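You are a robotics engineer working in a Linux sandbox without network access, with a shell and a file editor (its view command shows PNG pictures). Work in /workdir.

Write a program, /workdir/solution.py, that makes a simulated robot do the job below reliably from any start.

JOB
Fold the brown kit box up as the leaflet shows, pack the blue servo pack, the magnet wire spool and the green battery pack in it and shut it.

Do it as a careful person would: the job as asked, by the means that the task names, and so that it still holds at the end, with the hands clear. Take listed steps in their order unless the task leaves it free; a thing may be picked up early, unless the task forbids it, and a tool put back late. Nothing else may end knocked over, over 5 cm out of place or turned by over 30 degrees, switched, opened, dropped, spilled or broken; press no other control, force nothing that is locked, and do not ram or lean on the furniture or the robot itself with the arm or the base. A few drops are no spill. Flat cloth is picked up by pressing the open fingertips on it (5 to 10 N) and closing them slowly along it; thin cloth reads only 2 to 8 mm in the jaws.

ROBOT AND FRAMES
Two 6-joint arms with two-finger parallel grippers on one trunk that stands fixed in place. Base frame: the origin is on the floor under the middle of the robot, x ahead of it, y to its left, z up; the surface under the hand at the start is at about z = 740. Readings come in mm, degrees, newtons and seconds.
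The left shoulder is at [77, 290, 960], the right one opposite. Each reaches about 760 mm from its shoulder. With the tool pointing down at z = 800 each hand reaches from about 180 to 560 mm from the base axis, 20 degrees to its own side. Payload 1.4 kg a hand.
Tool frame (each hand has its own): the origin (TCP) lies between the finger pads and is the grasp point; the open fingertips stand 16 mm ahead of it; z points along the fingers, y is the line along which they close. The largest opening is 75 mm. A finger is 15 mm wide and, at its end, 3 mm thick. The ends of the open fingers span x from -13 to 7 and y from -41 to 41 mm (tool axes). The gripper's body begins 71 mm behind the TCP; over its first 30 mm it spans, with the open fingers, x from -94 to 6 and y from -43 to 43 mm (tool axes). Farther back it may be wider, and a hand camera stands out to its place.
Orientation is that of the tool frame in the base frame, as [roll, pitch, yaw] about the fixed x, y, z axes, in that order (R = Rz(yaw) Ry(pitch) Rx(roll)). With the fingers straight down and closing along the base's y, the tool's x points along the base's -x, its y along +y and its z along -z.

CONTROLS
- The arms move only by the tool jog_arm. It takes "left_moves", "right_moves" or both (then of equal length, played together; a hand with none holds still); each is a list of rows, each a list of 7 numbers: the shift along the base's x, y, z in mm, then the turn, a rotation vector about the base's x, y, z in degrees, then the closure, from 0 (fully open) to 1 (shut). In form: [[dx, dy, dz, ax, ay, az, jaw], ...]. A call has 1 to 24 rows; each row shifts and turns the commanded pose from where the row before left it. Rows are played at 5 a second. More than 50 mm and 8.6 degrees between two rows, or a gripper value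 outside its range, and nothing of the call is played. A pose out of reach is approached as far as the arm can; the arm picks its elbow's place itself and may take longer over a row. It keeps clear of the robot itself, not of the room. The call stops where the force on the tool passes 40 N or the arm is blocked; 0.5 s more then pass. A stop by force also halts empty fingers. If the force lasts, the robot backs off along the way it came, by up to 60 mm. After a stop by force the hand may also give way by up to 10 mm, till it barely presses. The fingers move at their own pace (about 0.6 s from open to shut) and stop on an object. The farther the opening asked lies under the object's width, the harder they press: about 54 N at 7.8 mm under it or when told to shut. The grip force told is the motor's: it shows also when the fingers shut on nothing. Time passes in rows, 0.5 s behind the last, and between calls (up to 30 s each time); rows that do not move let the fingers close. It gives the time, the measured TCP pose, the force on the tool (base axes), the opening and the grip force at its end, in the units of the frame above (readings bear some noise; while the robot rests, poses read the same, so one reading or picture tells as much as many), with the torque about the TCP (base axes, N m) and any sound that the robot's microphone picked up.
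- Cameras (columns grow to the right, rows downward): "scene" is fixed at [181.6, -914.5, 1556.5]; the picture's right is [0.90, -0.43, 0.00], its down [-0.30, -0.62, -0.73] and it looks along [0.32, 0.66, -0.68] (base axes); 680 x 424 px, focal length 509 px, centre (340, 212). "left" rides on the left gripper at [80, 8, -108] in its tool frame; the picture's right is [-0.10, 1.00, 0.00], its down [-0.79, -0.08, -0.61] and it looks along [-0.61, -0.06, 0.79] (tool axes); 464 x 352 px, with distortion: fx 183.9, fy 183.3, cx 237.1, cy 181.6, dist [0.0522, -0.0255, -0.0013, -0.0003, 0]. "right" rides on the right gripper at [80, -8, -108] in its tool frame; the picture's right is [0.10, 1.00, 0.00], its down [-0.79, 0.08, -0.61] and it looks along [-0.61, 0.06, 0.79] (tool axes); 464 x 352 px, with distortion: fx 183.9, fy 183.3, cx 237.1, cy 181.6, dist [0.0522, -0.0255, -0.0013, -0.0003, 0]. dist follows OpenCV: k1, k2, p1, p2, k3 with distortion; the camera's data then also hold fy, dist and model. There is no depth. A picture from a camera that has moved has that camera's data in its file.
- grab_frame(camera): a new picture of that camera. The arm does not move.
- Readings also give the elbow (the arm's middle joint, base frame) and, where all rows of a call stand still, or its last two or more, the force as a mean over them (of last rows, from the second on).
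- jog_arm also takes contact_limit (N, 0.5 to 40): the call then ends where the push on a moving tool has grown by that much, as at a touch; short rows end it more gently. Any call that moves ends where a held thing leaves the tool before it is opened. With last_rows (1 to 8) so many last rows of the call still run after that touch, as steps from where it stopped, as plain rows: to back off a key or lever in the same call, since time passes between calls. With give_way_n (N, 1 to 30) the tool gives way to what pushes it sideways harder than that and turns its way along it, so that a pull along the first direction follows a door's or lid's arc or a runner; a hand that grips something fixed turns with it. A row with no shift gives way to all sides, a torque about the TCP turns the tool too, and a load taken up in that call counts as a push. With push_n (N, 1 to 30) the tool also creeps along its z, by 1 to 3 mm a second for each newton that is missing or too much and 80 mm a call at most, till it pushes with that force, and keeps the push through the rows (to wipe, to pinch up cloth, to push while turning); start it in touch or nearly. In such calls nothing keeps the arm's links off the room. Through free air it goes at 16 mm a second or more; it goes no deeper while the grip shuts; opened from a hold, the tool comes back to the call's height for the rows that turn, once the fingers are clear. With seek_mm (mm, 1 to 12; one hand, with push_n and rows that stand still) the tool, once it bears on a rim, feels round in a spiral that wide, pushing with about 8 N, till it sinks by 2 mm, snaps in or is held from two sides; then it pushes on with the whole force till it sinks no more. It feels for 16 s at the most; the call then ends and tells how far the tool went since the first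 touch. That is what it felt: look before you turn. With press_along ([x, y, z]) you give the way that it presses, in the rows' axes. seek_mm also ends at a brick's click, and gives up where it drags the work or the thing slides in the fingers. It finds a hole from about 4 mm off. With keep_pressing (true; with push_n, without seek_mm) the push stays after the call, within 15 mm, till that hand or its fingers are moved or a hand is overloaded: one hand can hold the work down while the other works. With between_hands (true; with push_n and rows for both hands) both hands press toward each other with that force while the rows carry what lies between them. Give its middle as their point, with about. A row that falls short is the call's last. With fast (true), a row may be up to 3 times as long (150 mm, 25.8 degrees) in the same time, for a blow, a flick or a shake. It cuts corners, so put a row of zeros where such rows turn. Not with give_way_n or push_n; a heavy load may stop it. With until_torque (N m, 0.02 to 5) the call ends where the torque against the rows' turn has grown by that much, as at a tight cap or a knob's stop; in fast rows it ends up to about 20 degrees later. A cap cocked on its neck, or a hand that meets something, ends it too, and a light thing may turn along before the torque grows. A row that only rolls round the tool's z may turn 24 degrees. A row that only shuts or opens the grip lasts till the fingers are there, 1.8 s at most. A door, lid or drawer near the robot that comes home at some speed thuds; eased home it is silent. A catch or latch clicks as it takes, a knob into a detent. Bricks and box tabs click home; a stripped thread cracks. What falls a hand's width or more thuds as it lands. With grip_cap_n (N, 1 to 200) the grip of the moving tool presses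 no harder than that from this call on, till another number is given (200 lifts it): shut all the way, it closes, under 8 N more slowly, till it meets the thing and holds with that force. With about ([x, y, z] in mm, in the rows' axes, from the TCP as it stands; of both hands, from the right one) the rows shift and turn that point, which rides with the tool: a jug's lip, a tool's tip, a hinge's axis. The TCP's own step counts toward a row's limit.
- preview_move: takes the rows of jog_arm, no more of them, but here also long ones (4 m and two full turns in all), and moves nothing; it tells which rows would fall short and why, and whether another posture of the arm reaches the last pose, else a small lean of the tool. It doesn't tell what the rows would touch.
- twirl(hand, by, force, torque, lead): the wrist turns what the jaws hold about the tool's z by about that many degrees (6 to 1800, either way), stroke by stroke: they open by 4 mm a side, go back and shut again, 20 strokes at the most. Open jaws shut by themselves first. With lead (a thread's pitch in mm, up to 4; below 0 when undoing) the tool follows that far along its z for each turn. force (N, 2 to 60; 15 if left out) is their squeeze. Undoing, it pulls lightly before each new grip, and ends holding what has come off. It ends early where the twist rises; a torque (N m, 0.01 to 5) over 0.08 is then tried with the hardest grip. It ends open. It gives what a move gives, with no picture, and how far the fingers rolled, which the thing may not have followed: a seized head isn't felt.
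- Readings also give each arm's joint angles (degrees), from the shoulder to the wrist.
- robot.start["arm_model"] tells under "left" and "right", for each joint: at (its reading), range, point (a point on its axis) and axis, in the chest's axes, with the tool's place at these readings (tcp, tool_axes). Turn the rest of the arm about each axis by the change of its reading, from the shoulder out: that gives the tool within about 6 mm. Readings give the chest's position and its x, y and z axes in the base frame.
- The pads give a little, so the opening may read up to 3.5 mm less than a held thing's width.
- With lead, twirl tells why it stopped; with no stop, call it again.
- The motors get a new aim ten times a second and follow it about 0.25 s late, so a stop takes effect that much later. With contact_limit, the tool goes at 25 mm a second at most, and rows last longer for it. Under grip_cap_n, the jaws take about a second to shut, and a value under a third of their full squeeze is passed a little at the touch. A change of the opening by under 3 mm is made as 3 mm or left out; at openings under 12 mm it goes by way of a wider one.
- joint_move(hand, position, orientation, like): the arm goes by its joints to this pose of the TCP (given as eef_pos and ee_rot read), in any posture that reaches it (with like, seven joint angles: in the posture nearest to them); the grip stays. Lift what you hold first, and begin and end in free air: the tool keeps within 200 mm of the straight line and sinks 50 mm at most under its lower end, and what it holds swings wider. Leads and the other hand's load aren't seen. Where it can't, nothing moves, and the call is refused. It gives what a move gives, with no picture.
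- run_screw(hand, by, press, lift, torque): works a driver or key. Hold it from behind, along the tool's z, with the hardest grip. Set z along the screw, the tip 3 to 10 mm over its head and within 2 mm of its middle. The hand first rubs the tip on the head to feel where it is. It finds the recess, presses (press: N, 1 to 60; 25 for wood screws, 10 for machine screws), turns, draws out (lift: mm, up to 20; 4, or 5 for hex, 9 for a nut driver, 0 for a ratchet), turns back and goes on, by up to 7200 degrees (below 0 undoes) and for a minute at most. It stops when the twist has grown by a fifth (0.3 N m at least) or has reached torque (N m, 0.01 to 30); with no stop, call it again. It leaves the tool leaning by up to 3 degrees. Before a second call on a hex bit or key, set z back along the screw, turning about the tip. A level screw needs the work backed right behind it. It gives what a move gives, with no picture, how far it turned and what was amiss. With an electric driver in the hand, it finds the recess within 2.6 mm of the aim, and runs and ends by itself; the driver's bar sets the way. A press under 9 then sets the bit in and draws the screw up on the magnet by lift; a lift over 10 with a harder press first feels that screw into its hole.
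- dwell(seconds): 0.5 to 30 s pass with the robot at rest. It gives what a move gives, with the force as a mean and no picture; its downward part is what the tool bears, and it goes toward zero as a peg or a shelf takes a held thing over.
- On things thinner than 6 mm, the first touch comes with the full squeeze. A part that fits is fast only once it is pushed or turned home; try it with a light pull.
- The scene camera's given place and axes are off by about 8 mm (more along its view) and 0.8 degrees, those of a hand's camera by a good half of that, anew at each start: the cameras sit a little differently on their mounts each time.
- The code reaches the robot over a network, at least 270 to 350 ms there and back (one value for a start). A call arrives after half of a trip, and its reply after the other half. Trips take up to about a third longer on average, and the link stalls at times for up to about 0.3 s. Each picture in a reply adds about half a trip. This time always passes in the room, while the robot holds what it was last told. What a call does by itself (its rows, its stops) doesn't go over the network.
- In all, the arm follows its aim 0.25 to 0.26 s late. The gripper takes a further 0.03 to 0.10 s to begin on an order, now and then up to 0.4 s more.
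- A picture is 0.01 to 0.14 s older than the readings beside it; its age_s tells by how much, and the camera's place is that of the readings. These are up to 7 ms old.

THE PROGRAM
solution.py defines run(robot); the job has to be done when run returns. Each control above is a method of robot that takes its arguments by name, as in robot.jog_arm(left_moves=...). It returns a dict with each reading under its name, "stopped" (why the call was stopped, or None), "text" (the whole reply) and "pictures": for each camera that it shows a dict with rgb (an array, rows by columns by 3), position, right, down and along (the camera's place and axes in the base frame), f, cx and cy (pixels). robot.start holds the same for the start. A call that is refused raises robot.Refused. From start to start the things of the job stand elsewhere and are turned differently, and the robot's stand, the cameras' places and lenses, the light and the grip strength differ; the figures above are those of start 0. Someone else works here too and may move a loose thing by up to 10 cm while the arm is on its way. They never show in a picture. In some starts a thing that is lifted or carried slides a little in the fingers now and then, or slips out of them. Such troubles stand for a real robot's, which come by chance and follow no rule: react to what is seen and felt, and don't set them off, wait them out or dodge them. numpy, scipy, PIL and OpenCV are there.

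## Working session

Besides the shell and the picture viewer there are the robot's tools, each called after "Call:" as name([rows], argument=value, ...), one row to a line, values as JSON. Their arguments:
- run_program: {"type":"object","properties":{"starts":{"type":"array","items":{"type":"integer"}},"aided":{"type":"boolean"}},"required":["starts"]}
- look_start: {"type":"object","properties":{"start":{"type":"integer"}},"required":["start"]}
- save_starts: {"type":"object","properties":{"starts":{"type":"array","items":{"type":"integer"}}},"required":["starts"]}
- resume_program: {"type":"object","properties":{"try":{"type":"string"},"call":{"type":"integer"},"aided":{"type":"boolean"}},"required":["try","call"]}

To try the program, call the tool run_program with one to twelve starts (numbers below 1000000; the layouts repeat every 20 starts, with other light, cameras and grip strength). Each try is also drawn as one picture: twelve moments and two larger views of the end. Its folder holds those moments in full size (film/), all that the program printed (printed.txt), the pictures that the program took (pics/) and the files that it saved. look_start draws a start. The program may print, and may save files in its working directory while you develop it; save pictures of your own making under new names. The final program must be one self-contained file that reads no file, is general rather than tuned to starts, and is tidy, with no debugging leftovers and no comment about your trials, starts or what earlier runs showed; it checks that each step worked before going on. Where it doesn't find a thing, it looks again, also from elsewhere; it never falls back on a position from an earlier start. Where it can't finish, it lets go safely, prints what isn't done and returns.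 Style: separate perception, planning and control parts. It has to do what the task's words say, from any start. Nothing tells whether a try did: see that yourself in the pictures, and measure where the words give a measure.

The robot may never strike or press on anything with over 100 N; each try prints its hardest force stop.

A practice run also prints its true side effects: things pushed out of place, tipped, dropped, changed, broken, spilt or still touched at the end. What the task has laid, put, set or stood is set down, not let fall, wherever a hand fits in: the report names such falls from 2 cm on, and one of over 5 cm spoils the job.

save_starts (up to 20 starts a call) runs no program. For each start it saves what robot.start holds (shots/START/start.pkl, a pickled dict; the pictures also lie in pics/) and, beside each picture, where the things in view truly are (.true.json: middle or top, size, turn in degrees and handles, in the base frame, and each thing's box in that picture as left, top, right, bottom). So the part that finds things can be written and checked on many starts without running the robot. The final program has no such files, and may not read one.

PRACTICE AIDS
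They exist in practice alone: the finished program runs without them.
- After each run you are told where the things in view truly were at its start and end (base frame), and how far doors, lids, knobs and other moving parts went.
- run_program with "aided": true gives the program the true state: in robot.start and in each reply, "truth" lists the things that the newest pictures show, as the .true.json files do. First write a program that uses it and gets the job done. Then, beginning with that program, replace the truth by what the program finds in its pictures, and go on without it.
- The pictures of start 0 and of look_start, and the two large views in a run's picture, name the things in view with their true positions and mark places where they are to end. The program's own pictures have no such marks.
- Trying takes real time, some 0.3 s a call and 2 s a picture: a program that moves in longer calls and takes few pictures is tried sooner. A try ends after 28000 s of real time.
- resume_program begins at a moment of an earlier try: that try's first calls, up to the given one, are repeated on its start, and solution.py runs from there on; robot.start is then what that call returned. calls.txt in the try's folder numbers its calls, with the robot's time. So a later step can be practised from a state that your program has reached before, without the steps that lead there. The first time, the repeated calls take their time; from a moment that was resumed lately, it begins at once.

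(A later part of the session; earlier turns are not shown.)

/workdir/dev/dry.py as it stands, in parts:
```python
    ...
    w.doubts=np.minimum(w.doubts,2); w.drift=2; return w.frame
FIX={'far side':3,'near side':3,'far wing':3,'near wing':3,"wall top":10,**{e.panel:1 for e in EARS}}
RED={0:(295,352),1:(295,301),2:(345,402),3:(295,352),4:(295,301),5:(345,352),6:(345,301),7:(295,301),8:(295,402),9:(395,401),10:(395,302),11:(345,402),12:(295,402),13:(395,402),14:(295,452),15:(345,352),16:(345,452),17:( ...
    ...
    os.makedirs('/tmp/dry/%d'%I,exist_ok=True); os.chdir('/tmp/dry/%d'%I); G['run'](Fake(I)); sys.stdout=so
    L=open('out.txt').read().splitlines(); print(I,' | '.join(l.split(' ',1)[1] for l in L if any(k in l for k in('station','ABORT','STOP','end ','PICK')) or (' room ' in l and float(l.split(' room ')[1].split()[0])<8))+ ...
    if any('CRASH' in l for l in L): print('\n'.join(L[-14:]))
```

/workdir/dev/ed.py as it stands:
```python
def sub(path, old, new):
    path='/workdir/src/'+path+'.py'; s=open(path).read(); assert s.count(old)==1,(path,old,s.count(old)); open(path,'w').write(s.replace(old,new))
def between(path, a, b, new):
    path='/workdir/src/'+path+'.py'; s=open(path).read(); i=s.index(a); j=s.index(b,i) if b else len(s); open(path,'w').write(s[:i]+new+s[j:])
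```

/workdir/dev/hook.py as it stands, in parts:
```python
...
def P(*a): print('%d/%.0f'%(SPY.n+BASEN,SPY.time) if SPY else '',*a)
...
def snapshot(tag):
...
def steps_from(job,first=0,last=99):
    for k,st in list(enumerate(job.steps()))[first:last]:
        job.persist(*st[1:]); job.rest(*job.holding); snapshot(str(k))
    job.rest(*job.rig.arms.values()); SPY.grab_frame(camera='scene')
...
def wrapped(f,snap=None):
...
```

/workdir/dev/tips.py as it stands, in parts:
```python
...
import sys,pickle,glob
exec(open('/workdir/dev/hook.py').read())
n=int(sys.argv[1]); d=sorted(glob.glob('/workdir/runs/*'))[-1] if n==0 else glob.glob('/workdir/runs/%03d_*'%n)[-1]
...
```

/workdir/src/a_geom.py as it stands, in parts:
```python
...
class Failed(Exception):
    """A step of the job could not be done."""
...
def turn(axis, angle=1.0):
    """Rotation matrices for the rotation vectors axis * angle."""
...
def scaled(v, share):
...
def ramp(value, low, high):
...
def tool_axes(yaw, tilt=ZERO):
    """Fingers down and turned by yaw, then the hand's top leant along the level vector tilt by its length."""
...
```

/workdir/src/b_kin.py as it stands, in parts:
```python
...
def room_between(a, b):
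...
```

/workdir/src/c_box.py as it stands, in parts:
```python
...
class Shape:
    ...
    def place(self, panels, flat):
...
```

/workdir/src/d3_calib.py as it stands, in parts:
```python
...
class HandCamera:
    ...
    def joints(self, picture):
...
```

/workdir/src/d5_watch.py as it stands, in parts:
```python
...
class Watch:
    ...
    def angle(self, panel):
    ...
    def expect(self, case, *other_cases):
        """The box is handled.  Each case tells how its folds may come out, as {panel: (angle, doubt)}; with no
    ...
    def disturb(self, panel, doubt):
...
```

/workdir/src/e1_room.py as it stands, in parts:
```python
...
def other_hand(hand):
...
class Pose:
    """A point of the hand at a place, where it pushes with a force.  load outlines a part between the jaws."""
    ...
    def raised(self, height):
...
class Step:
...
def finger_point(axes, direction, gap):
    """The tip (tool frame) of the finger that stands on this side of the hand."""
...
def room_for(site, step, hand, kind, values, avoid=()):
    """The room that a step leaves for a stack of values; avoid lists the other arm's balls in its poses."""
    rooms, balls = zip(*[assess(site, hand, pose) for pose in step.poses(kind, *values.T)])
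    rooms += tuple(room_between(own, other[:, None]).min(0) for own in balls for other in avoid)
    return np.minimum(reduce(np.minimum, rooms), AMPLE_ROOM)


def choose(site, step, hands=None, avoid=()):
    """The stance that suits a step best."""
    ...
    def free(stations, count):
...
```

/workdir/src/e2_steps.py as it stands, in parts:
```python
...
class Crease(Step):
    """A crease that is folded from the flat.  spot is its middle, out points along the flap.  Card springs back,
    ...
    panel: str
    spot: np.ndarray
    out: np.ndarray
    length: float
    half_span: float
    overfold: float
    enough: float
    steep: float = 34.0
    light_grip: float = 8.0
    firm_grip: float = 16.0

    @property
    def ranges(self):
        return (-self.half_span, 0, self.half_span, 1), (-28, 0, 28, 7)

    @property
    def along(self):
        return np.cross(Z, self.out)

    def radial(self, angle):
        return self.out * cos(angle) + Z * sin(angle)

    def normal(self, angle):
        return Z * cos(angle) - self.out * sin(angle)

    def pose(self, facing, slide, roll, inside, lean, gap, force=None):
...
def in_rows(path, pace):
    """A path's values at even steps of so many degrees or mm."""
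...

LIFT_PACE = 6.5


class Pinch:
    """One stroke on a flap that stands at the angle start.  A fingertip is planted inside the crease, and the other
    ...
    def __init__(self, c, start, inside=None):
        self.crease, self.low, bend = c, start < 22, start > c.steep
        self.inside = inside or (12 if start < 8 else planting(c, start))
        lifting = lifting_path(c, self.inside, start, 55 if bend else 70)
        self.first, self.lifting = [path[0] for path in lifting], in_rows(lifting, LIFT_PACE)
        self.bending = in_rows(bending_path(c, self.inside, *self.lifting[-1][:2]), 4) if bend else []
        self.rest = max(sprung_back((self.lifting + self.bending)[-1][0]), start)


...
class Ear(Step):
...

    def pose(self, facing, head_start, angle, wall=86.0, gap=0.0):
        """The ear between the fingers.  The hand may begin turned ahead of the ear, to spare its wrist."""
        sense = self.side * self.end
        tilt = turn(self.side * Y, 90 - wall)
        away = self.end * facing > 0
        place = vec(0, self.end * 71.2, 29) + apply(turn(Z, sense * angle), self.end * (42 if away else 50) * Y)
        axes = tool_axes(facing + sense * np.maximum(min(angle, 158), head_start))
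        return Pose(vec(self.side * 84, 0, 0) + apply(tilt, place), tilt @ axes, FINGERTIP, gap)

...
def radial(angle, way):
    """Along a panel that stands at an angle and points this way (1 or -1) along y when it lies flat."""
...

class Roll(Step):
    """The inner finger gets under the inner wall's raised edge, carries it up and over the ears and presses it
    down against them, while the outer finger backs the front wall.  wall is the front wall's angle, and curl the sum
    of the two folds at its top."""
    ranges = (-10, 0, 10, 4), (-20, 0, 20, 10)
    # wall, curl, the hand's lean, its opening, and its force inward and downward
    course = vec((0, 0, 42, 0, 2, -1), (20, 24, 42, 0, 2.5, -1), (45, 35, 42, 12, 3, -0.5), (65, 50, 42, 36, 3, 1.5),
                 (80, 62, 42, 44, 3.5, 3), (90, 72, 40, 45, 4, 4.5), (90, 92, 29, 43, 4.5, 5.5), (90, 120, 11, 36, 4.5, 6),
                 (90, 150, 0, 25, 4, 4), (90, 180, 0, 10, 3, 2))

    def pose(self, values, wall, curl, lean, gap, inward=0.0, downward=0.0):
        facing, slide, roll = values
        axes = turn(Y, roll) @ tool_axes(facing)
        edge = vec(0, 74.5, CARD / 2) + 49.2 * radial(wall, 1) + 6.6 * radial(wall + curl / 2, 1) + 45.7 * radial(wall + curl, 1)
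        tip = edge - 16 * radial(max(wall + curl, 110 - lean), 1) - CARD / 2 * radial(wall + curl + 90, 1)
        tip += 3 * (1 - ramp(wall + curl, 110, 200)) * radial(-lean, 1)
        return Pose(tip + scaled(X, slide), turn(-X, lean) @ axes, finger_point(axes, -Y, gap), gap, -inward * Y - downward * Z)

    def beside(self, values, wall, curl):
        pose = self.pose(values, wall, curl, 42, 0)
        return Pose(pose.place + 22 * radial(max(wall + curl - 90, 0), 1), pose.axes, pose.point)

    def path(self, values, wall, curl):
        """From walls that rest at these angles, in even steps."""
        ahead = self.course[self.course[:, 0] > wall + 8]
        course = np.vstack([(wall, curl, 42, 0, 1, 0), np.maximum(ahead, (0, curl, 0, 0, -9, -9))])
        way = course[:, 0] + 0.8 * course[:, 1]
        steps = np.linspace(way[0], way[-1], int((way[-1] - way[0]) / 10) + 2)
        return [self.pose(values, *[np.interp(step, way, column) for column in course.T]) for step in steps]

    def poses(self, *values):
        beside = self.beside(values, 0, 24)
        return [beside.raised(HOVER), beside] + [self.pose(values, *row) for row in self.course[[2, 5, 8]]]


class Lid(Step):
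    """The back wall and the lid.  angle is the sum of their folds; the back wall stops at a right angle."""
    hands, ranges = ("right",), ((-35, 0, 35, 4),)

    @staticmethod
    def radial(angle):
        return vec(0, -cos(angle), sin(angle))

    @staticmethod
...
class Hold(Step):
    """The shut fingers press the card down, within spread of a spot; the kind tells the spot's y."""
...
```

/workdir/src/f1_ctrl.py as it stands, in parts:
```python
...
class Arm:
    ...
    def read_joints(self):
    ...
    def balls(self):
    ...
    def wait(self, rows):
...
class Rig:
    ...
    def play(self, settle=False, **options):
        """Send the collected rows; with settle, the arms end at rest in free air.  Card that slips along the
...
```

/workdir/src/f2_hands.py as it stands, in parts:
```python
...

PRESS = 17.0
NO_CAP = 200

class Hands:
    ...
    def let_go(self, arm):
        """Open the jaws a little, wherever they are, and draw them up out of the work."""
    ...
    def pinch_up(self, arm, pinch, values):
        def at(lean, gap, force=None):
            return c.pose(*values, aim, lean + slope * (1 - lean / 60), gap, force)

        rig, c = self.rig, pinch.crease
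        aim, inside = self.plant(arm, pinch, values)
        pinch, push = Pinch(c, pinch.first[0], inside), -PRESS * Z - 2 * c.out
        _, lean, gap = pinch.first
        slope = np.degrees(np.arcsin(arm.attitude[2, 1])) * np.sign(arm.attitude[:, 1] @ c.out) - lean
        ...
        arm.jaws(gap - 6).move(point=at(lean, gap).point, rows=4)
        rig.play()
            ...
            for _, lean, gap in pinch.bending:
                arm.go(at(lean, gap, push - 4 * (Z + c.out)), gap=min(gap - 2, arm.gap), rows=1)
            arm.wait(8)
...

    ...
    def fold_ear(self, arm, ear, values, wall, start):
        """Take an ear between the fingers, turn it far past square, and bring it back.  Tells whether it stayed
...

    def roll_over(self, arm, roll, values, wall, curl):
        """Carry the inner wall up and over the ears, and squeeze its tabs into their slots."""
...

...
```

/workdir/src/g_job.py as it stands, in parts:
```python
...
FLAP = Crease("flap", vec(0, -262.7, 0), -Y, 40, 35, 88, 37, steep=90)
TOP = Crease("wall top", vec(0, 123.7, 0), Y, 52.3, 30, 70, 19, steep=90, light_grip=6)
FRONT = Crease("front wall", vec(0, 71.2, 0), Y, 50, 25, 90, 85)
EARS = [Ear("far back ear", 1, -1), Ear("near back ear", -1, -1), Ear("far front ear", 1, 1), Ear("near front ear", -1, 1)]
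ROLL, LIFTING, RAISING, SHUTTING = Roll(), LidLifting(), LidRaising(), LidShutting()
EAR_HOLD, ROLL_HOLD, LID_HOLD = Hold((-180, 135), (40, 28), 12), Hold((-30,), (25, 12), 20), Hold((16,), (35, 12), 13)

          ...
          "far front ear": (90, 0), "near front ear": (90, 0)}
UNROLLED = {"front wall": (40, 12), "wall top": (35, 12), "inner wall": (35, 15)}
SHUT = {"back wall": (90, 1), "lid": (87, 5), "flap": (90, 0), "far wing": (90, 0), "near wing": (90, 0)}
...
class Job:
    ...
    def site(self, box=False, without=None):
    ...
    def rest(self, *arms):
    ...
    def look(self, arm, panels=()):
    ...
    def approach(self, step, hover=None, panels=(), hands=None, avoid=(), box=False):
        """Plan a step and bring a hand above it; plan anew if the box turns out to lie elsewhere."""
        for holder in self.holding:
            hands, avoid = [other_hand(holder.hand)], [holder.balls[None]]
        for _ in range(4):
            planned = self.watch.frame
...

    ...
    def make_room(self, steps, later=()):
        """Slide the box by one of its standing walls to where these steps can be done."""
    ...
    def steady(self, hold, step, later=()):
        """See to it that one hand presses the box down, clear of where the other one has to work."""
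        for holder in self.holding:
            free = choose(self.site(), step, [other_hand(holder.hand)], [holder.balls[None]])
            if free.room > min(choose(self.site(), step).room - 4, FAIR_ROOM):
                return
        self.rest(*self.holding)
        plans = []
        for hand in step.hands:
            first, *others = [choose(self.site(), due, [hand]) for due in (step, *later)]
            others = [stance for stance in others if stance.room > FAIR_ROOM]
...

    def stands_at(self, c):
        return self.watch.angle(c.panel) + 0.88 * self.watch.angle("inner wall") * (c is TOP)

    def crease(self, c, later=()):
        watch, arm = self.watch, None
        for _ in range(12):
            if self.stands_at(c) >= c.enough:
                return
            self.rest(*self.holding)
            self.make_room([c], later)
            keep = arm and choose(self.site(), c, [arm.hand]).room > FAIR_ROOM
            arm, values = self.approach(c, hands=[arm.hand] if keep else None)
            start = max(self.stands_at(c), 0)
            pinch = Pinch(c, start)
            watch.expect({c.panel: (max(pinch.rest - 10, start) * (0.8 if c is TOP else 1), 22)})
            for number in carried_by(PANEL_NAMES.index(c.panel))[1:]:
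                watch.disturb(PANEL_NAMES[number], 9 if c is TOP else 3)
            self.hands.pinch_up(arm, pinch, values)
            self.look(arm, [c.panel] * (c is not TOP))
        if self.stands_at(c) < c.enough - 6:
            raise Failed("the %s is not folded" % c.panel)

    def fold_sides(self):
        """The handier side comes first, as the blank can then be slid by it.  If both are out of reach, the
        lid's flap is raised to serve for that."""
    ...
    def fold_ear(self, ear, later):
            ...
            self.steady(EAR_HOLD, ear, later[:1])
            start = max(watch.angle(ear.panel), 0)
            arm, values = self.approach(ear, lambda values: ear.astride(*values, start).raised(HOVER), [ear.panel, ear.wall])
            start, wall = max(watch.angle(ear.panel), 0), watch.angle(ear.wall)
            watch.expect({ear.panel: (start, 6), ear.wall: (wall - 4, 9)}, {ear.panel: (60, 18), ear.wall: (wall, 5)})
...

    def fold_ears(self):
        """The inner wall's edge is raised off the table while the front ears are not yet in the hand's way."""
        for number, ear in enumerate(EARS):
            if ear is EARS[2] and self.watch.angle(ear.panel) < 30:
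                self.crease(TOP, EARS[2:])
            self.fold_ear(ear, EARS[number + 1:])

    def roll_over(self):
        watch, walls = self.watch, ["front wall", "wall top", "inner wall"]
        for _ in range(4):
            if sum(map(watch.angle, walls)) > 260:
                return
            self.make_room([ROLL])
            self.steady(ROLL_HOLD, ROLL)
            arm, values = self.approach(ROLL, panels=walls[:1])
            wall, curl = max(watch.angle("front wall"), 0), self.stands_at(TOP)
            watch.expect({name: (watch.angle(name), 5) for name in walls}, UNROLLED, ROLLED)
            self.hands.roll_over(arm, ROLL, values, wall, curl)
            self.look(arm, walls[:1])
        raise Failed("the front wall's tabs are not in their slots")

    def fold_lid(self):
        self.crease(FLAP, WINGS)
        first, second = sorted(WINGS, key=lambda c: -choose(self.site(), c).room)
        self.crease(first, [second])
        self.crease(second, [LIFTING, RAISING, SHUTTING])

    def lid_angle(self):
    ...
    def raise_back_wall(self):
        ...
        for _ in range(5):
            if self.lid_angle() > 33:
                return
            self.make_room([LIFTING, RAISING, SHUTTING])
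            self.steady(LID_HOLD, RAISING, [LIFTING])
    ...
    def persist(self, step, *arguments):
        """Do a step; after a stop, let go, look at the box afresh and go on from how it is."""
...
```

```bash
cd /workdir; cat > /tmp/e.py <<'EOF'
exec(open('/workdir/dev/ed.py').read())
sub('e2_steps','''LIFT_PACE = 6.5


''','')
sub('e2_steps','in_rows(lifting, LIFT_PACE)','in_rows(lifting, 7)')
sub('e2_steps','''    light_grip: float = 8.0
''','''    light_grip: float = 11.0
''')
sub('e2_steps','''    def pose(self, facing, head_start, angle, wall=86.0, gap=0.0):''','''    @property
    def hands(self):
        return ("left",) if self.end > 0 else ("right",)

    def pose(self, facing, head_start, angle, wall=86.0, gap=0.0):''')
between('e2_steps','class Roll(Step):','class Lid(Step):','''class Roll(Step):
    """The inner finger gets under the inner wall's raised edge, carries it up and over the ears and presses it
    down against them, while the outer finger backs the front wall.  wall is the front wall's angle, and curl the sum
    of the two folds at its top."""
    ranges = (-10, 0, 10, 4), (-20, 0, 20, 10)
    # wall, curl, the hand's lean, its opening, and its force inward and downward
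    course = vec((0, 0, 42, 0, 2, -1), (20, 24, 42, 0, 2.5, -1), (45, 35, 42, 12, 3, -0.5), (62, 52, 42, 36, 3, 1.5),
                 (74, 68, 42, 45, 3, 3), (80, 84, 38, 45, 3, 4.5), (82, 102, 28, 43, 3, 5.5), (83, 128, 11, 36, 3.5, 6),
                 (87, 153, 0, 25, 4, 4), (90, 180, 0, 10, 3, 2))

    @staticmethod
    def edge(wall, curl):
        return vec(0, 74.5, CARD / 2) + 49.2 * radial(wall, 1) + 6.6 * radial(wall + curl / 2, 1) + 45.7 * radial(wall + curl, 1)

    @staticmethod
    def hand(values, tip, side, lean, gap, force):
        """With the tip of its finger on this side along y at a place."""
        facing, slide, roll = values
        axes = turn(Y, roll) @ tool_axes(facing)
        return Pose(tip + scaled(X, slide), turn(-X, lean) @ axes, finger_point(axes, side * Y, gap), gap, force)

    def peeling(self, values, wall, clear=0.0):
        """The outer finger's pad lifts the edge off the table by friction."""
        tip = (self.edge(wall, wall / 2) - CARD / 2 * Z) * vec(1, 1, 0.85) + clear * Y
        return self.hand(values, tip, 1, 14, 30, -np.interp(wall, (0, 20, 46), (7, 4.5, 2)) * Y * (clear == 0) - 4 * Z * (wall == 0))

    def pose(self, values, wall, curl, lean, gap, inward=0.0, downward=0.0):
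        tip = self.edge(wall, curl) - 16 * radial(max(wall + curl, 110 - lean), 1) - CARD / 2 * radial(wall + curl + 90, 1)
        tip += 3 * (1 - ramp(wall + curl, 110, 200)) * radial(-lean, 1)
        return self.hand(values, tip, -1, lean, gap, -inward * Y - downward * Z)

    def beside(self, values, wall, curl):
        pose = self.pose(values, wall, curl, 42, 0)
        return Pose(pose.place + 22 * radial(max(wall + curl - 90, 0), 1), pose.axes, pose.point)

    def path(self, values, wall, curl):
        """From walls that rest at these angles, in even steps."""
        ahead = self.course[self.course[:, 0] > wall + 8]
        course = np.vstack([(wall, curl, 42, 0, 1, 0), np.maximum(ahead, (0, curl, 0, 0, -9, -9))])
        way = course[:, 0] + 0.8 * course[:, 1]
        steps = np.linspace(way[0], way[-1], int((way[-1] - way[0]) / 10) + 2)
        return [self.pose(values, *[np.interp(step, way, column) for column in course.T]) for step in steps]

    def poses(self, *values):
        landing, beside = self.peeling(values, 0, 10), self.beside(values, 15, 5)
        return [landing.raised(HOVER), landing, beside] + [self.pose(values, *row) for row in self.course[[2, 5, 8]]]


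''')
sub('f2_hands','''    def roll_over(self, arm, roll, values, wall, curl):''','''    def peel(self, arm, roll, values):
        """Bend the flat front wall up by the inner wall's edge, far enough for that to stay off the table."""
        landing = roll.peeling(values, 0, 10)
        arm.go(landing.raised(14)).go(landing, step=6).go(roll.peeling(values, 0), rows=4).wait(2)
        for wall in range(4, 50, 4):
            arm.go(roll.peeling(values, wall), rows=1)
        arm.wait(2).go(roll.peeling(values, 32, 20), step=12).go(roll.peeling(values, 24, 30).raised(HOVER))
        self.rig.play(settle=True, grip_cap_n=NO_CAP)

    def roll_over(self, arm, roll, values, wall, curl):''')
sub('f2_hands','-PRESS * Z - 2 * c.out','-PRESS * Z - INWARD * c.out')
sub('f2_hands','push - 4 * (Z + c.out)), gap','-(PRESS + 4) * Z - 6.5 * c.out), gap')
sub('f2_hands','PRESS = 17.0\n','PRESS, INWARD = 17.0, 4.5\n')
sub('e1_room','rooms += tuple(room_between(own, other[:, None]).min(0) for','rooms += tuple(room_between(own, other[:, None]).min(0) - 8 for')
sub('f1_ctrl','''    @property
    def tip(self):''','''    @property
    def outlines(self):
        """Its balls as the arm is meant to stand, as it stands and as it is aimed."""
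        return self.chain.balls(np.stack([self.q, self.read_joints(), self.nominal.joints(*self.command)]))

    @property
    def tip(self):''')
sub('g_job','[other_hand(holder.hand)], [holder.balls[None]]\n','[other_hand(holder.hand)], [holder.outlines]\n')
sub('g_job','''            free = choose(self.site(), step, [other_hand(holder.hand)], [holder.balls[None]])
            if free.room > min(choose(self.site(), step).room - 4, FAIR_ROOM):
                return
''','''            free = choose(self.site(), step, [other_hand(holder.hand)], [holder.outlines])
            if free.hand in step.hands and free.room > min(choose(self.site(), step).room - 4, FAIR_ROOM):
                return
''')
sub('g_job','for due in (step, *later)]','for due in (step, *later) if hand in due.hands]')
sub('g_job','TOP = Crease("wall top", vec(0, 123.7, 0), Y, 52.3, 30, 70, 19, steep=90, light_grip=6)\n','')
sub('g_job','Hold((-180, 135), (40, 28), 12)','Hold((-180, 135), (40, 28), 16)')
between('g_job','    def stands_at(self, c):','    def fold_sides','''    def crease(self, c, later=()):
        watch, arm = self.watch, None
        for _ in range(12):
            if watch.angle(c.panel) >= c.enough:
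                return
            self.rest(*self.holding)
            self.make_room([c], later)
            keep = arm and choose(self.site(), c, [arm.hand]).room > FAIR_ROOM
            arm, values = self.approach(c, hands=[arm.hand] if keep else None)
            start = max(watch.angle(c.panel), 0)
            pinch = Pinch(c, start)
            watch.expect({c.panel: (max(pinch.rest - 10, start), 22)})
            for ear in EARS:
                if ear.wall == c.panel:
                    watch.disturb(ear.panel, 12 if pinch.bending else 3)
            self.hands.pinch_up(arm, pinch, values)
            self.look(arm, [c.panel])
        if watch.angle(c.panel) < c.enough - 6:
            raise Failed("the %s is not folded" % c.panel)

''')
sub('g_job','''            start = max(watch.angle(ear.panel), 0)
''','''            start = watch.angle(ear.panel)
''')
sub('g_job','start, wall = max(watch.angle(ear.panel), 0), watch','start, wall = watch.angle(ear.panel), watch')
between('g_job','    def fold_ears(self):','    def fold_lid','''    def fold_ears(self):
        for number, ear in enumerate(EARS):
            self.fold_ear(ear, EARS[number + 1:])

    def roll_over(self):
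        watch, walls = self.watch, ["front wall", "wall top", "inner wall"]
        for _ in range(9):
            if sum(map(watch.angle, walls)) > 260:
                return
            self.make_room([ROLL])
            self.steady(ROLL_HOLD, ROLL)
            arm, values = self.approach(ROLL, panels=walls[:1])
            wall, curl = max(watch.angle("front wall"), 0), watch.angle("wall top") + 0.88 * watch.angle("inner wall")
            if ROLL.edge(wall, curl)[2] < 18:
                watch.expect({"front wall": (12, 9), "wall top": (2, 5), "inner wall": (0, 3)})
                self.hands.peel(arm, ROLL, values)
            else:
                watch.expect({name: (watch.angle(name), 5) for name in walls}, UNROLLED, ROLLED)
                self.hands.roll_over(arm, ROLL, values, wall, curl)
            self.look(arm, walls[:1])
        raise Failed("the front wall's tabs are not in their slots")

''')
sub('g_job','''UNROLLED = {"front wall": (40, 12), "wall top": (35, 12), "inner wall": (35, 15)}''','''UNROLLED = {"front wall": (45, 12), "wall top": (38, 14), "inner wall": (35, 18), "far side": (85, 4), "near side": (85, 4),
            "far front ear": (88, 8), "near front ear": (88, 8)}''')
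EOF
python /tmp/e.py; cat > /tmp/g.py <<'EOF'
import glob
exec(''.join(open(f).read() for f in sorted(glob.glob('/workdir/src/*.py'))))
for row in ROLL.course:
    w,c,l,g=row[:4]; p=ROLL.pose((0,np.array(0.),np.array(0.)),*row); tip=p.place; d=radial(-l,1); n=-radial(w+90,1); h=vec(0,74.5,CARD/2)
    gg=(CARD/2-n@(tip-h))/(n@d); o=tip+g*d
    print(row[:4],'tip',tip[1:].round(0),'outer',o[1:].round(0),'touch gap %.0f at %.0f up the wall'%(gg,(tip+gg*d-h)@radial(w,1)))
EOF
python /tmp/g.py
```

```text
[ 0.  0. 42.  0.] tip [172. -17.] outer [172. -17.] touch gap -25 at 79 up the wall
[20. 24. 42.  0.] tip [156.  36.] outer [156.  36.] touch gap 6 at 92 up the wall
[45. 35. 42. 12.] tip [121.  69.] outer [130.  61.] touch gap 16 at 82 up the wall
[62. 52. 42. 36.] tip [89. 77.] outer [116.  53.] touch gap 25 at 68 up the wall
[74. 68. 42. 45.] tip [65. 73.] outer [98. 43.] touch gap 34 at 51 up the wall
[80. 84. 38. 45.] tip [52. 64.] outer [88. 36.] touch gap 39 at 40 up the wall
[ 82. 102.  28.  43.] tip [48. 54.] outer [86. 34.] touch gap 38 at 35 up the wall
[ 83. 128.  11.  36.] tip [49. 40.] outer [84. 33.] touch gap 32 at 33 up the wall
[ 87. 153.   0.  25.] tip [55. 27.] outer [80. 27.] touch gap 22 at 26 up the wall
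[ 90. 180.   0.  10.] tip [67. 21.] outer [77. 21.] touch gap 9 at 20 up the wall
```

```bash
cd /workdir; python - <<'EOF'
s=open('dev/hook.py').read()
s=s.replace("""        job.persist(*st[1:]); job.rest(*job.holding); snapshot(str(k))""","""        try: job.persist(*st[1:]); job.rest(*job.holding)
        except Failed as e:
            P('FAILED',st[0],e); job.let_go()
            if k<3: raise
        snapshot(str(k))""")
open('dev/hook.py','w').write(s)
s=open('dev/dry.py').read()
s=s.replace(""""wall top":10,""","")
open('dev/dry.py','w').write(s)
EOF
cat > solution.py <<'EOF'
exec(open('/workdir/dev/hook.py').read())
VERBOSE={'roll_over','shut_lid'}
def main(job):
    steps_from(job)
run=wrapped(main)
EOF
(python dev/dry.py "[15,14,3,9,0]" > /tmp/d1.txt 2>&1 &  python dev/dry.py "[16,19,12,18,10]" > /tmp/d2.txt 2>&1; wait); cat /tmp/d1.txt /tmp/d2.txt | cut -c1-900
```

```text
15 end  cpu 4  t=99/274
  File "<string>", line 2330, in persist
  File "<string>", line 2197, in fold_ears
  File "<string>", line 2186, in fold_ear
  File "<string>", line 2092, in approach
  File "<string>", line 35, in g
  File "<string>", line 1097, in choose
  File "<string>", line 119, in search
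  File "<string>", line 1097, in <lambda>
  File "<string>", line 1090, in room_for
  File "<string>", line 1090, in <genexpr>
  File "<string>", line 225, in room_between
ValueError: operands could not be broadcast together with shapes (2,80,46,1) (3,1,1,46) 

99/274 end  cpu 4
14 station (295,120,27) -> (352,152,-8) -2>21 3s | station (352,152,-8) -> (335,109,2) -3>20 2s | end  cpu 14  t=102/279
  File "<string>", line 2330, in persist
  File "<string>", line 2197, in fold_ears
  File "<string>", line 2186, in fold_ear
  File "<string>", line 2092, in approach
  File "<string>", line 35, in g
  File "<string>", line 1097, in choose
  File "<string>", line 119, in search
  File "<string>", line 1097, in <lambda>
  File "<string>", line 1090, in room_for
  File "<string>", line 1090, in <genexpr>
  File "<string>", line 225, in room_between
ValueError: operands could not be broadcast together with shapes (2,80,46,1) (3,1,1,46) 

102/279 end  cpu 14
3 station (342,32,-25) -> (356,30,2) -16>24 2s | end  cpu 20  t=90/233
  File "<string>", line 2330, in persist
  File "<string>", line 2197, in fold_ears
  File "<string>", line 2186, in fold_ear
  File "<string>", line 2092, in approach
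  File "<string>", line 35, in g
  File "<string>", line 1097, in choose
  File "<string>", line 119, in search
  File "<string>", line 1097, in <lambda>
  File "<string>", line 1090, in room_for
  File "<string>", line 1090, in <genexpr>
  File "<string>", line 225, in room_between
ValueError: operands could not be broadcast together with shapes (2,80,46,1) (3,1,1,46) 

90/233 end  cpu 20
9 station (501,121,-14) -> (403,83,-9) -5>23 1s | station (403,83,-9) -> (404,86,18) 5>16 2s | station (404,86,18) -> (359,65,5) -46>24 2s | end  cpu 33  t=193/516
  File "<string>", line 2330, in persist
  File "<string>", line 2197, in fold_ears
  File "<string>", line 2186, in fold_ear
  File "<string>", line 2092, in approach
  File "<string>", line 35, in g
  File "<string>", line 1097, in choose
  File "<string>", line 119, in search
  File "<string>", line 1097, in <lambda>
  File "<string>", line 1090, in room_for
  File "<string>", line 1090, in <genexpr>
  File "<string>", line 225, in room_between
ValueError: operands could not be broadcast together with shapes (2,80,46,1) (3,1,1,46) 

193/516 end  cpu 33
0 station (306,16,-14) -> (364,5,-12) -11>22 3s | end  cpu 40  t=97/254
  File "<string>", line 2330, in persist
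  File "<string>", line 2197, in fold_ears
  File "<string>", line 2186, in fold_ear
  File "<string>", line 2092, in approach
  File "<string>", line 35, in g
  File "<string>", line 1097, in choose
  File "<string>", line 119, in search
  File "<string>", line 1097, in <lambda>
  File "<string>", line 1090, in room_for
  File "<string>", line 1090, in <genexpr>
  File "<string>", line 225, in room_between
ValueError: operands could not be broadcast together with shapes (2,80,46,1) (3,1,1,46) 

97/254 end  cpu 40
16 station (397,133,1) -> (335,109,2) 9>17 3s | end  cpu 7  t=101/278
  File "<string>", line 2330, in persist
  File "<string>", line 2197, in fold_ears
  File "<string>", line 2186, in fold_ear
  File "<string>", line 2092, in approach
  File "<string>", line 35, in g
  File "<string>", line 1097, in choose
  File "<string>", line 119, in search
  File "<string>", line 1097, in <lambda>
  File "<string>", line 1090, in room_for
  File "<string>", line 1090, in <genexpr>
  File "<string>", line 225, in room_between
ValueError: operands could not be broadcast together with shapes (2,80,46,1) (3,1,1,46) 

101/278 end  cpu 7
19 station (361,141,19) -> (335,109,2) -51>20 2s | end  cpu 14  t=95/252
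  File "<string>", line 2330, in persist
  File "<string>", line 2197, in fold_ears
  File "<string>", line 2186, in fold_ear
  File "<string>", line 2092, in approach
  File "<string>", line 35, in g
  File "<string>", line 1097, in choose
  File "<string>", line 119, in search
  File "<string>", line 1097, in <lambda>
  File "<string>", line 1090, in room_for
  File "<string>", line 1090, in <genexpr>
  File "<string>", line 225, in room_between
ValueError: operands could not be broadcast together with shapes (2,80,46,1) (3,1,1,46) 

95/252 end  cpu 14
12 station (298,78,35) -> (364,74,-0) 9>17 3s | end  cpu 21  t=97/258
  File "<string>", line 2330, in persist
  File "<string>", line 2197, in fold_ears
  File "<string>", line 2186, in fold_ear
  File "<string>", line 2092, in approach
  File "<string>", line 35, in g
  File "<string>", line 1097, in choose
  File "<string>", line 119, in search
  File "<string>", line 1097, in <lambda>
  File "<string>", line 1090, in room_for
  File "<string>", line 1090, in <genexpr>
  File "<string>", line 225, in room_between
ValueError: operands could not be broadcast together with shapes (2,80,46,1) (3,1,1,46) 

97/258 end  cpu 21
18 station (295,-95,19) -> (372,-42,-8) -15>22 3s | end  cpu 28  t=98/266
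  File "<string>", line 2330, in persist
  File "<string>", line 2197, in fold_ears
  File "<string>", line 2186, in fold_ear
  File "<string>", line 2092, in approach
  File "<string>", line 35, in g
  File "<string>", line 1097, in choose
  File "<string>", line 119, in search
  File "<string>", line 1097, in <lambda>
  File "<string>", line 1090, in room_for
  File "<string>", line 1090, in <genexpr>
  File "<string>", line 225, in room_between
ValueError: operands could not be broadcast together with shapes (2,80,46,1) (3,1,1,46) 

98/266 end  cpu 28
10 station (447,5,-6) -> (430,-18,-15) -16>16 2s | station (430,-18,-15) -> (366,11,8) 8>15 3s | end  cpu 39  t=178/477
  File "<string>", line 2330, in persist
  File "<string>", line 2197, in fold_ears
  File "<string>", line 2186, in fold_ear
  File "<string>", line 2092, in approach
  File "<string>", line 35, in g
  File "<string>", line 1097, in choose
  File "<string>", line 119, in search
  File "<string>", line 1097, in <lambda>
  File "<string>", line 1090, in room_for
  File "<string>", line 1090, in <genexpr>
  File "<string>", line 225, in room_between
ValueError: operands could not be broadcast together with shapes (2,80,46,1) (3,1,1,46) 

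178/477 end  cpu 39
```

```bash
cd /workdir; cat > /tmp/e.py <<'EOF'
exec(open('/workdir/dev/ed.py').read())
sub('f1_ctrl','self.nominal.joints(*self.command)]))','self.nominal.joints(*self.command)])[:, None])')
sub('g_job','[other_hand(holder.hand)], [holder.outlines]\n','[other_hand(holder.hand)], holder.outlines\n')
sub('g_job','[other_hand(holder.hand)], [holder.outlines])','[other_hand(holder.hand)], holder.outlines)')
s=open('/workdir/dev/dry.py').read()
s=s.replace("print('\\n'.join(L[-14:]))","print('\\n'.join(L[-7:])); break").replace("l.split(' ',1)[1] for l","re.sub(r'station \\S+ -> | \\d+s$','',l.split(' ',1)[1]) for l").replace("'STOP',","'STOP','FAILED',").replace(",'PICK')",",)")
open('/workdir/dev/dry.py','w').write(s)
EOF
python /tmp/e.py; (python dev/dry.py "[15,14,3,9,0]" > /tmp/d1.txt 2>&1 &  python dev/dry.py "[16,19,12,18,10]" > /tmp/d2.txt 2>&1; wait); cat /tmp/d1.txt /tmp/d2.txt | cut -c1-700
```

```text
15 (380,13,-13) -59>24 | (421,52,-19) 2>23 | (292,-4,5) -60>8 | PRESS_DOWN  l 16 -5 6 -73 -18 13 room 5 | PICK_UP blue servo pack l [0, 0] -10 6 4 1 -0 -0 room 6 44 | SET_DOWN  l [0, 0] -10 6 4 1 -0 -0 room 6 | (331,-74,5) 8>24 | end  cpu 27  t=349/959
14 (352,152,-8) -2>21 | (335,109,2) -3>20 | (331,110,-14) -36>24 | PRESS_DOWN  r -30 -1 -1 -29 -12 -21 room 7 | (271,131,27) -13>24 | (265,83,33) -39>-8 | (277,65,30) -8>-1 | PRESS_DOWN  l 16 24 0 -9 16 19 room 5 | (289,-32,5) -1>20 | end  cpu 61  t=349/947
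3 (356,30,2) -16>24 | (329,13,-13) -20>24 | (420,39,-16) -9>23 | (274,-8,23) -59>20 | PRESS_DOWN  l 16 16 0 -1 23 20 room 7 | end  cpu 87  t=343/917
9 (403,83,-9) -5>23 | (404,86,18) 5>16 | (359,65,5) -46>24 | (430,52,-11) -37>24 | (387,91,2) -13>23 | (439,130,-9) 9>16 | (360,54,26) -114>-22 | (360,10,21) -22>2 | RAISE_LID  r 0 1 room 4 19 | PICK_UP blue servo pack l [180, 0] 9 -0 1 -1 3 -2 room 6 44 | SET_DOWN  l [180, 0] 9 -0 1 -1 3 -2 room 6 | PICK_UP green battery pack l [180, 180] 52 -3 2 -0 -1 -1 room -3 32 | SET_DOWN  l [180, 180] 52 -3 2 -0 -1 -1 room -3 | (331,-74,5) 2>24 | end  cpu 132  t=475/1314
0 (364,5,-12) -11>22 | (404,38,-14) -18>23 | (274,-8,23) -64>20 | PRESS_DOWN  l 16 16 0 -1 23 20 room 7 | end  cpu 156  t=341/911
16 (335,109,2) 9>17 | (383,103,-14) -56>24 | (344,138,7) -10>23 | (318,92,28) -92>-26 | FAILED packing the blue servo pack the blue servo pack is not in the box | (331,-74,5) -26>24 | end  cpu 44  t=416/1126
19 (335,109,2) -51>20 | (383,103,-14) -56>24 | (344,138,7) -10>23 | (318,92,28) -92>-26 | FAILED packing the blue servo pack the blue servo pack is not in the box | (331,-74,5) -26>24 | end  cpu 85  t=401/1069
12 (364,74,-0) 9>17 | (326,55,-12) -3>23 | PRESS_DOWN  r -30 4 -2 -35 -7 -11 room 6 | PEEL  l 0 -3 -6 room 5 | PRESS_DOWN  r -30 4 -2 -35 -7 -11 room 6 | ROLL_OVER  l 0 -3 -6 room 5 12 2 | (378,93,-7) -14>23 | (303,45,29) -65>7 | (287,24,23) 7>13 | PRESS_DOWN  l 16 26 -6 -151 -8 15 room 5 | end  cpu 117  t=361/985
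18 (372,-42,-8) -15>22 | (348,-101,-21) -37>24 | (397,-3,-20) -19>24 | (331,-74,5) -38>24 | PICK_UP blue servo pack r [0, 0] -11 1 1 -0 1 -0 room 6 44 | SET_DOWN  r [0, 0] -11 1 1 -0 1 -0 room 6 | end  cpu 144  t=343/933
10 (430,-18,-15) -16>16 | (366,11,8) 8>15 | (423,-37,-14) -43>24 | (442,40,-14) -2>23 | (366,-30,14) -71>12 | PRESS_DOWN  l 16 -1 11 0 13 15 room 7 | PICK_UP green battery pack r [0, 0] -20 6 6 0 -52 -9 room 7 32 | SET_DOWN  r [0, 0] -20 6 6 0 -52 -9 room 7 | end  cpu 179  t=443/1206
```

```bash
cd /workdir; cat > /tmp/e.py <<'EOF'
exec(open('/workdir/dev/ed.py').read())
sub('g_job','''            if self.lid_angle() > 33:
                return
            self.make_room([LIFTING, RAISING, SHUTTING])''','''            if self.lid_angle() > 33:
                return self.make_room([SHUTTING])
            self.make_room([LIFTING, RAISING][self.lid_angle() >= 11:], [SHUTTING])''')
sub('g_job','self.crease(second, [LIFTING, RAISING, SHUTTING])','self.crease(second, [LIFTING, RAISING])')
EOF
python /tmp/e.py; (python dev/dry.py "[15,9]" > /tmp/d1.txt 2>&1 &  python dev/dry.py "[16,14]" > /tmp/d2.txt 2>&1; wait); cat /tmp/d1.txt /tmp/d2.txt | cut -c1-700
```

```text
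15 (380,13,-13) -59>24 | (421,52,-19) 2>23 | end  cpu 19  t=290/786
  File "<string>", line 4, in main
  File "<string>", line 87, in steps_from
  File "<string>", line 2330, in persist
  File "<string>", line 2234, in raise_back_wall
TypeError: slice indices must be integers or None or have an __index__ method

290/786 end  cpu 19
16 (335,109,2) 9>17 | (383,103,-14) -56>24 | (344,138,7) -10>23 | end  cpu 22  t=299/814
  File "<string>", line 4, in main
  File "<string>", line 87, in steps_from
  File "<string>", line 2330, in persist
  File "<string>", line 2234, in raise_back_wall
TypeError: slice indices must be integers or None or have an __index__ method

299/814 end  cpu 22
```

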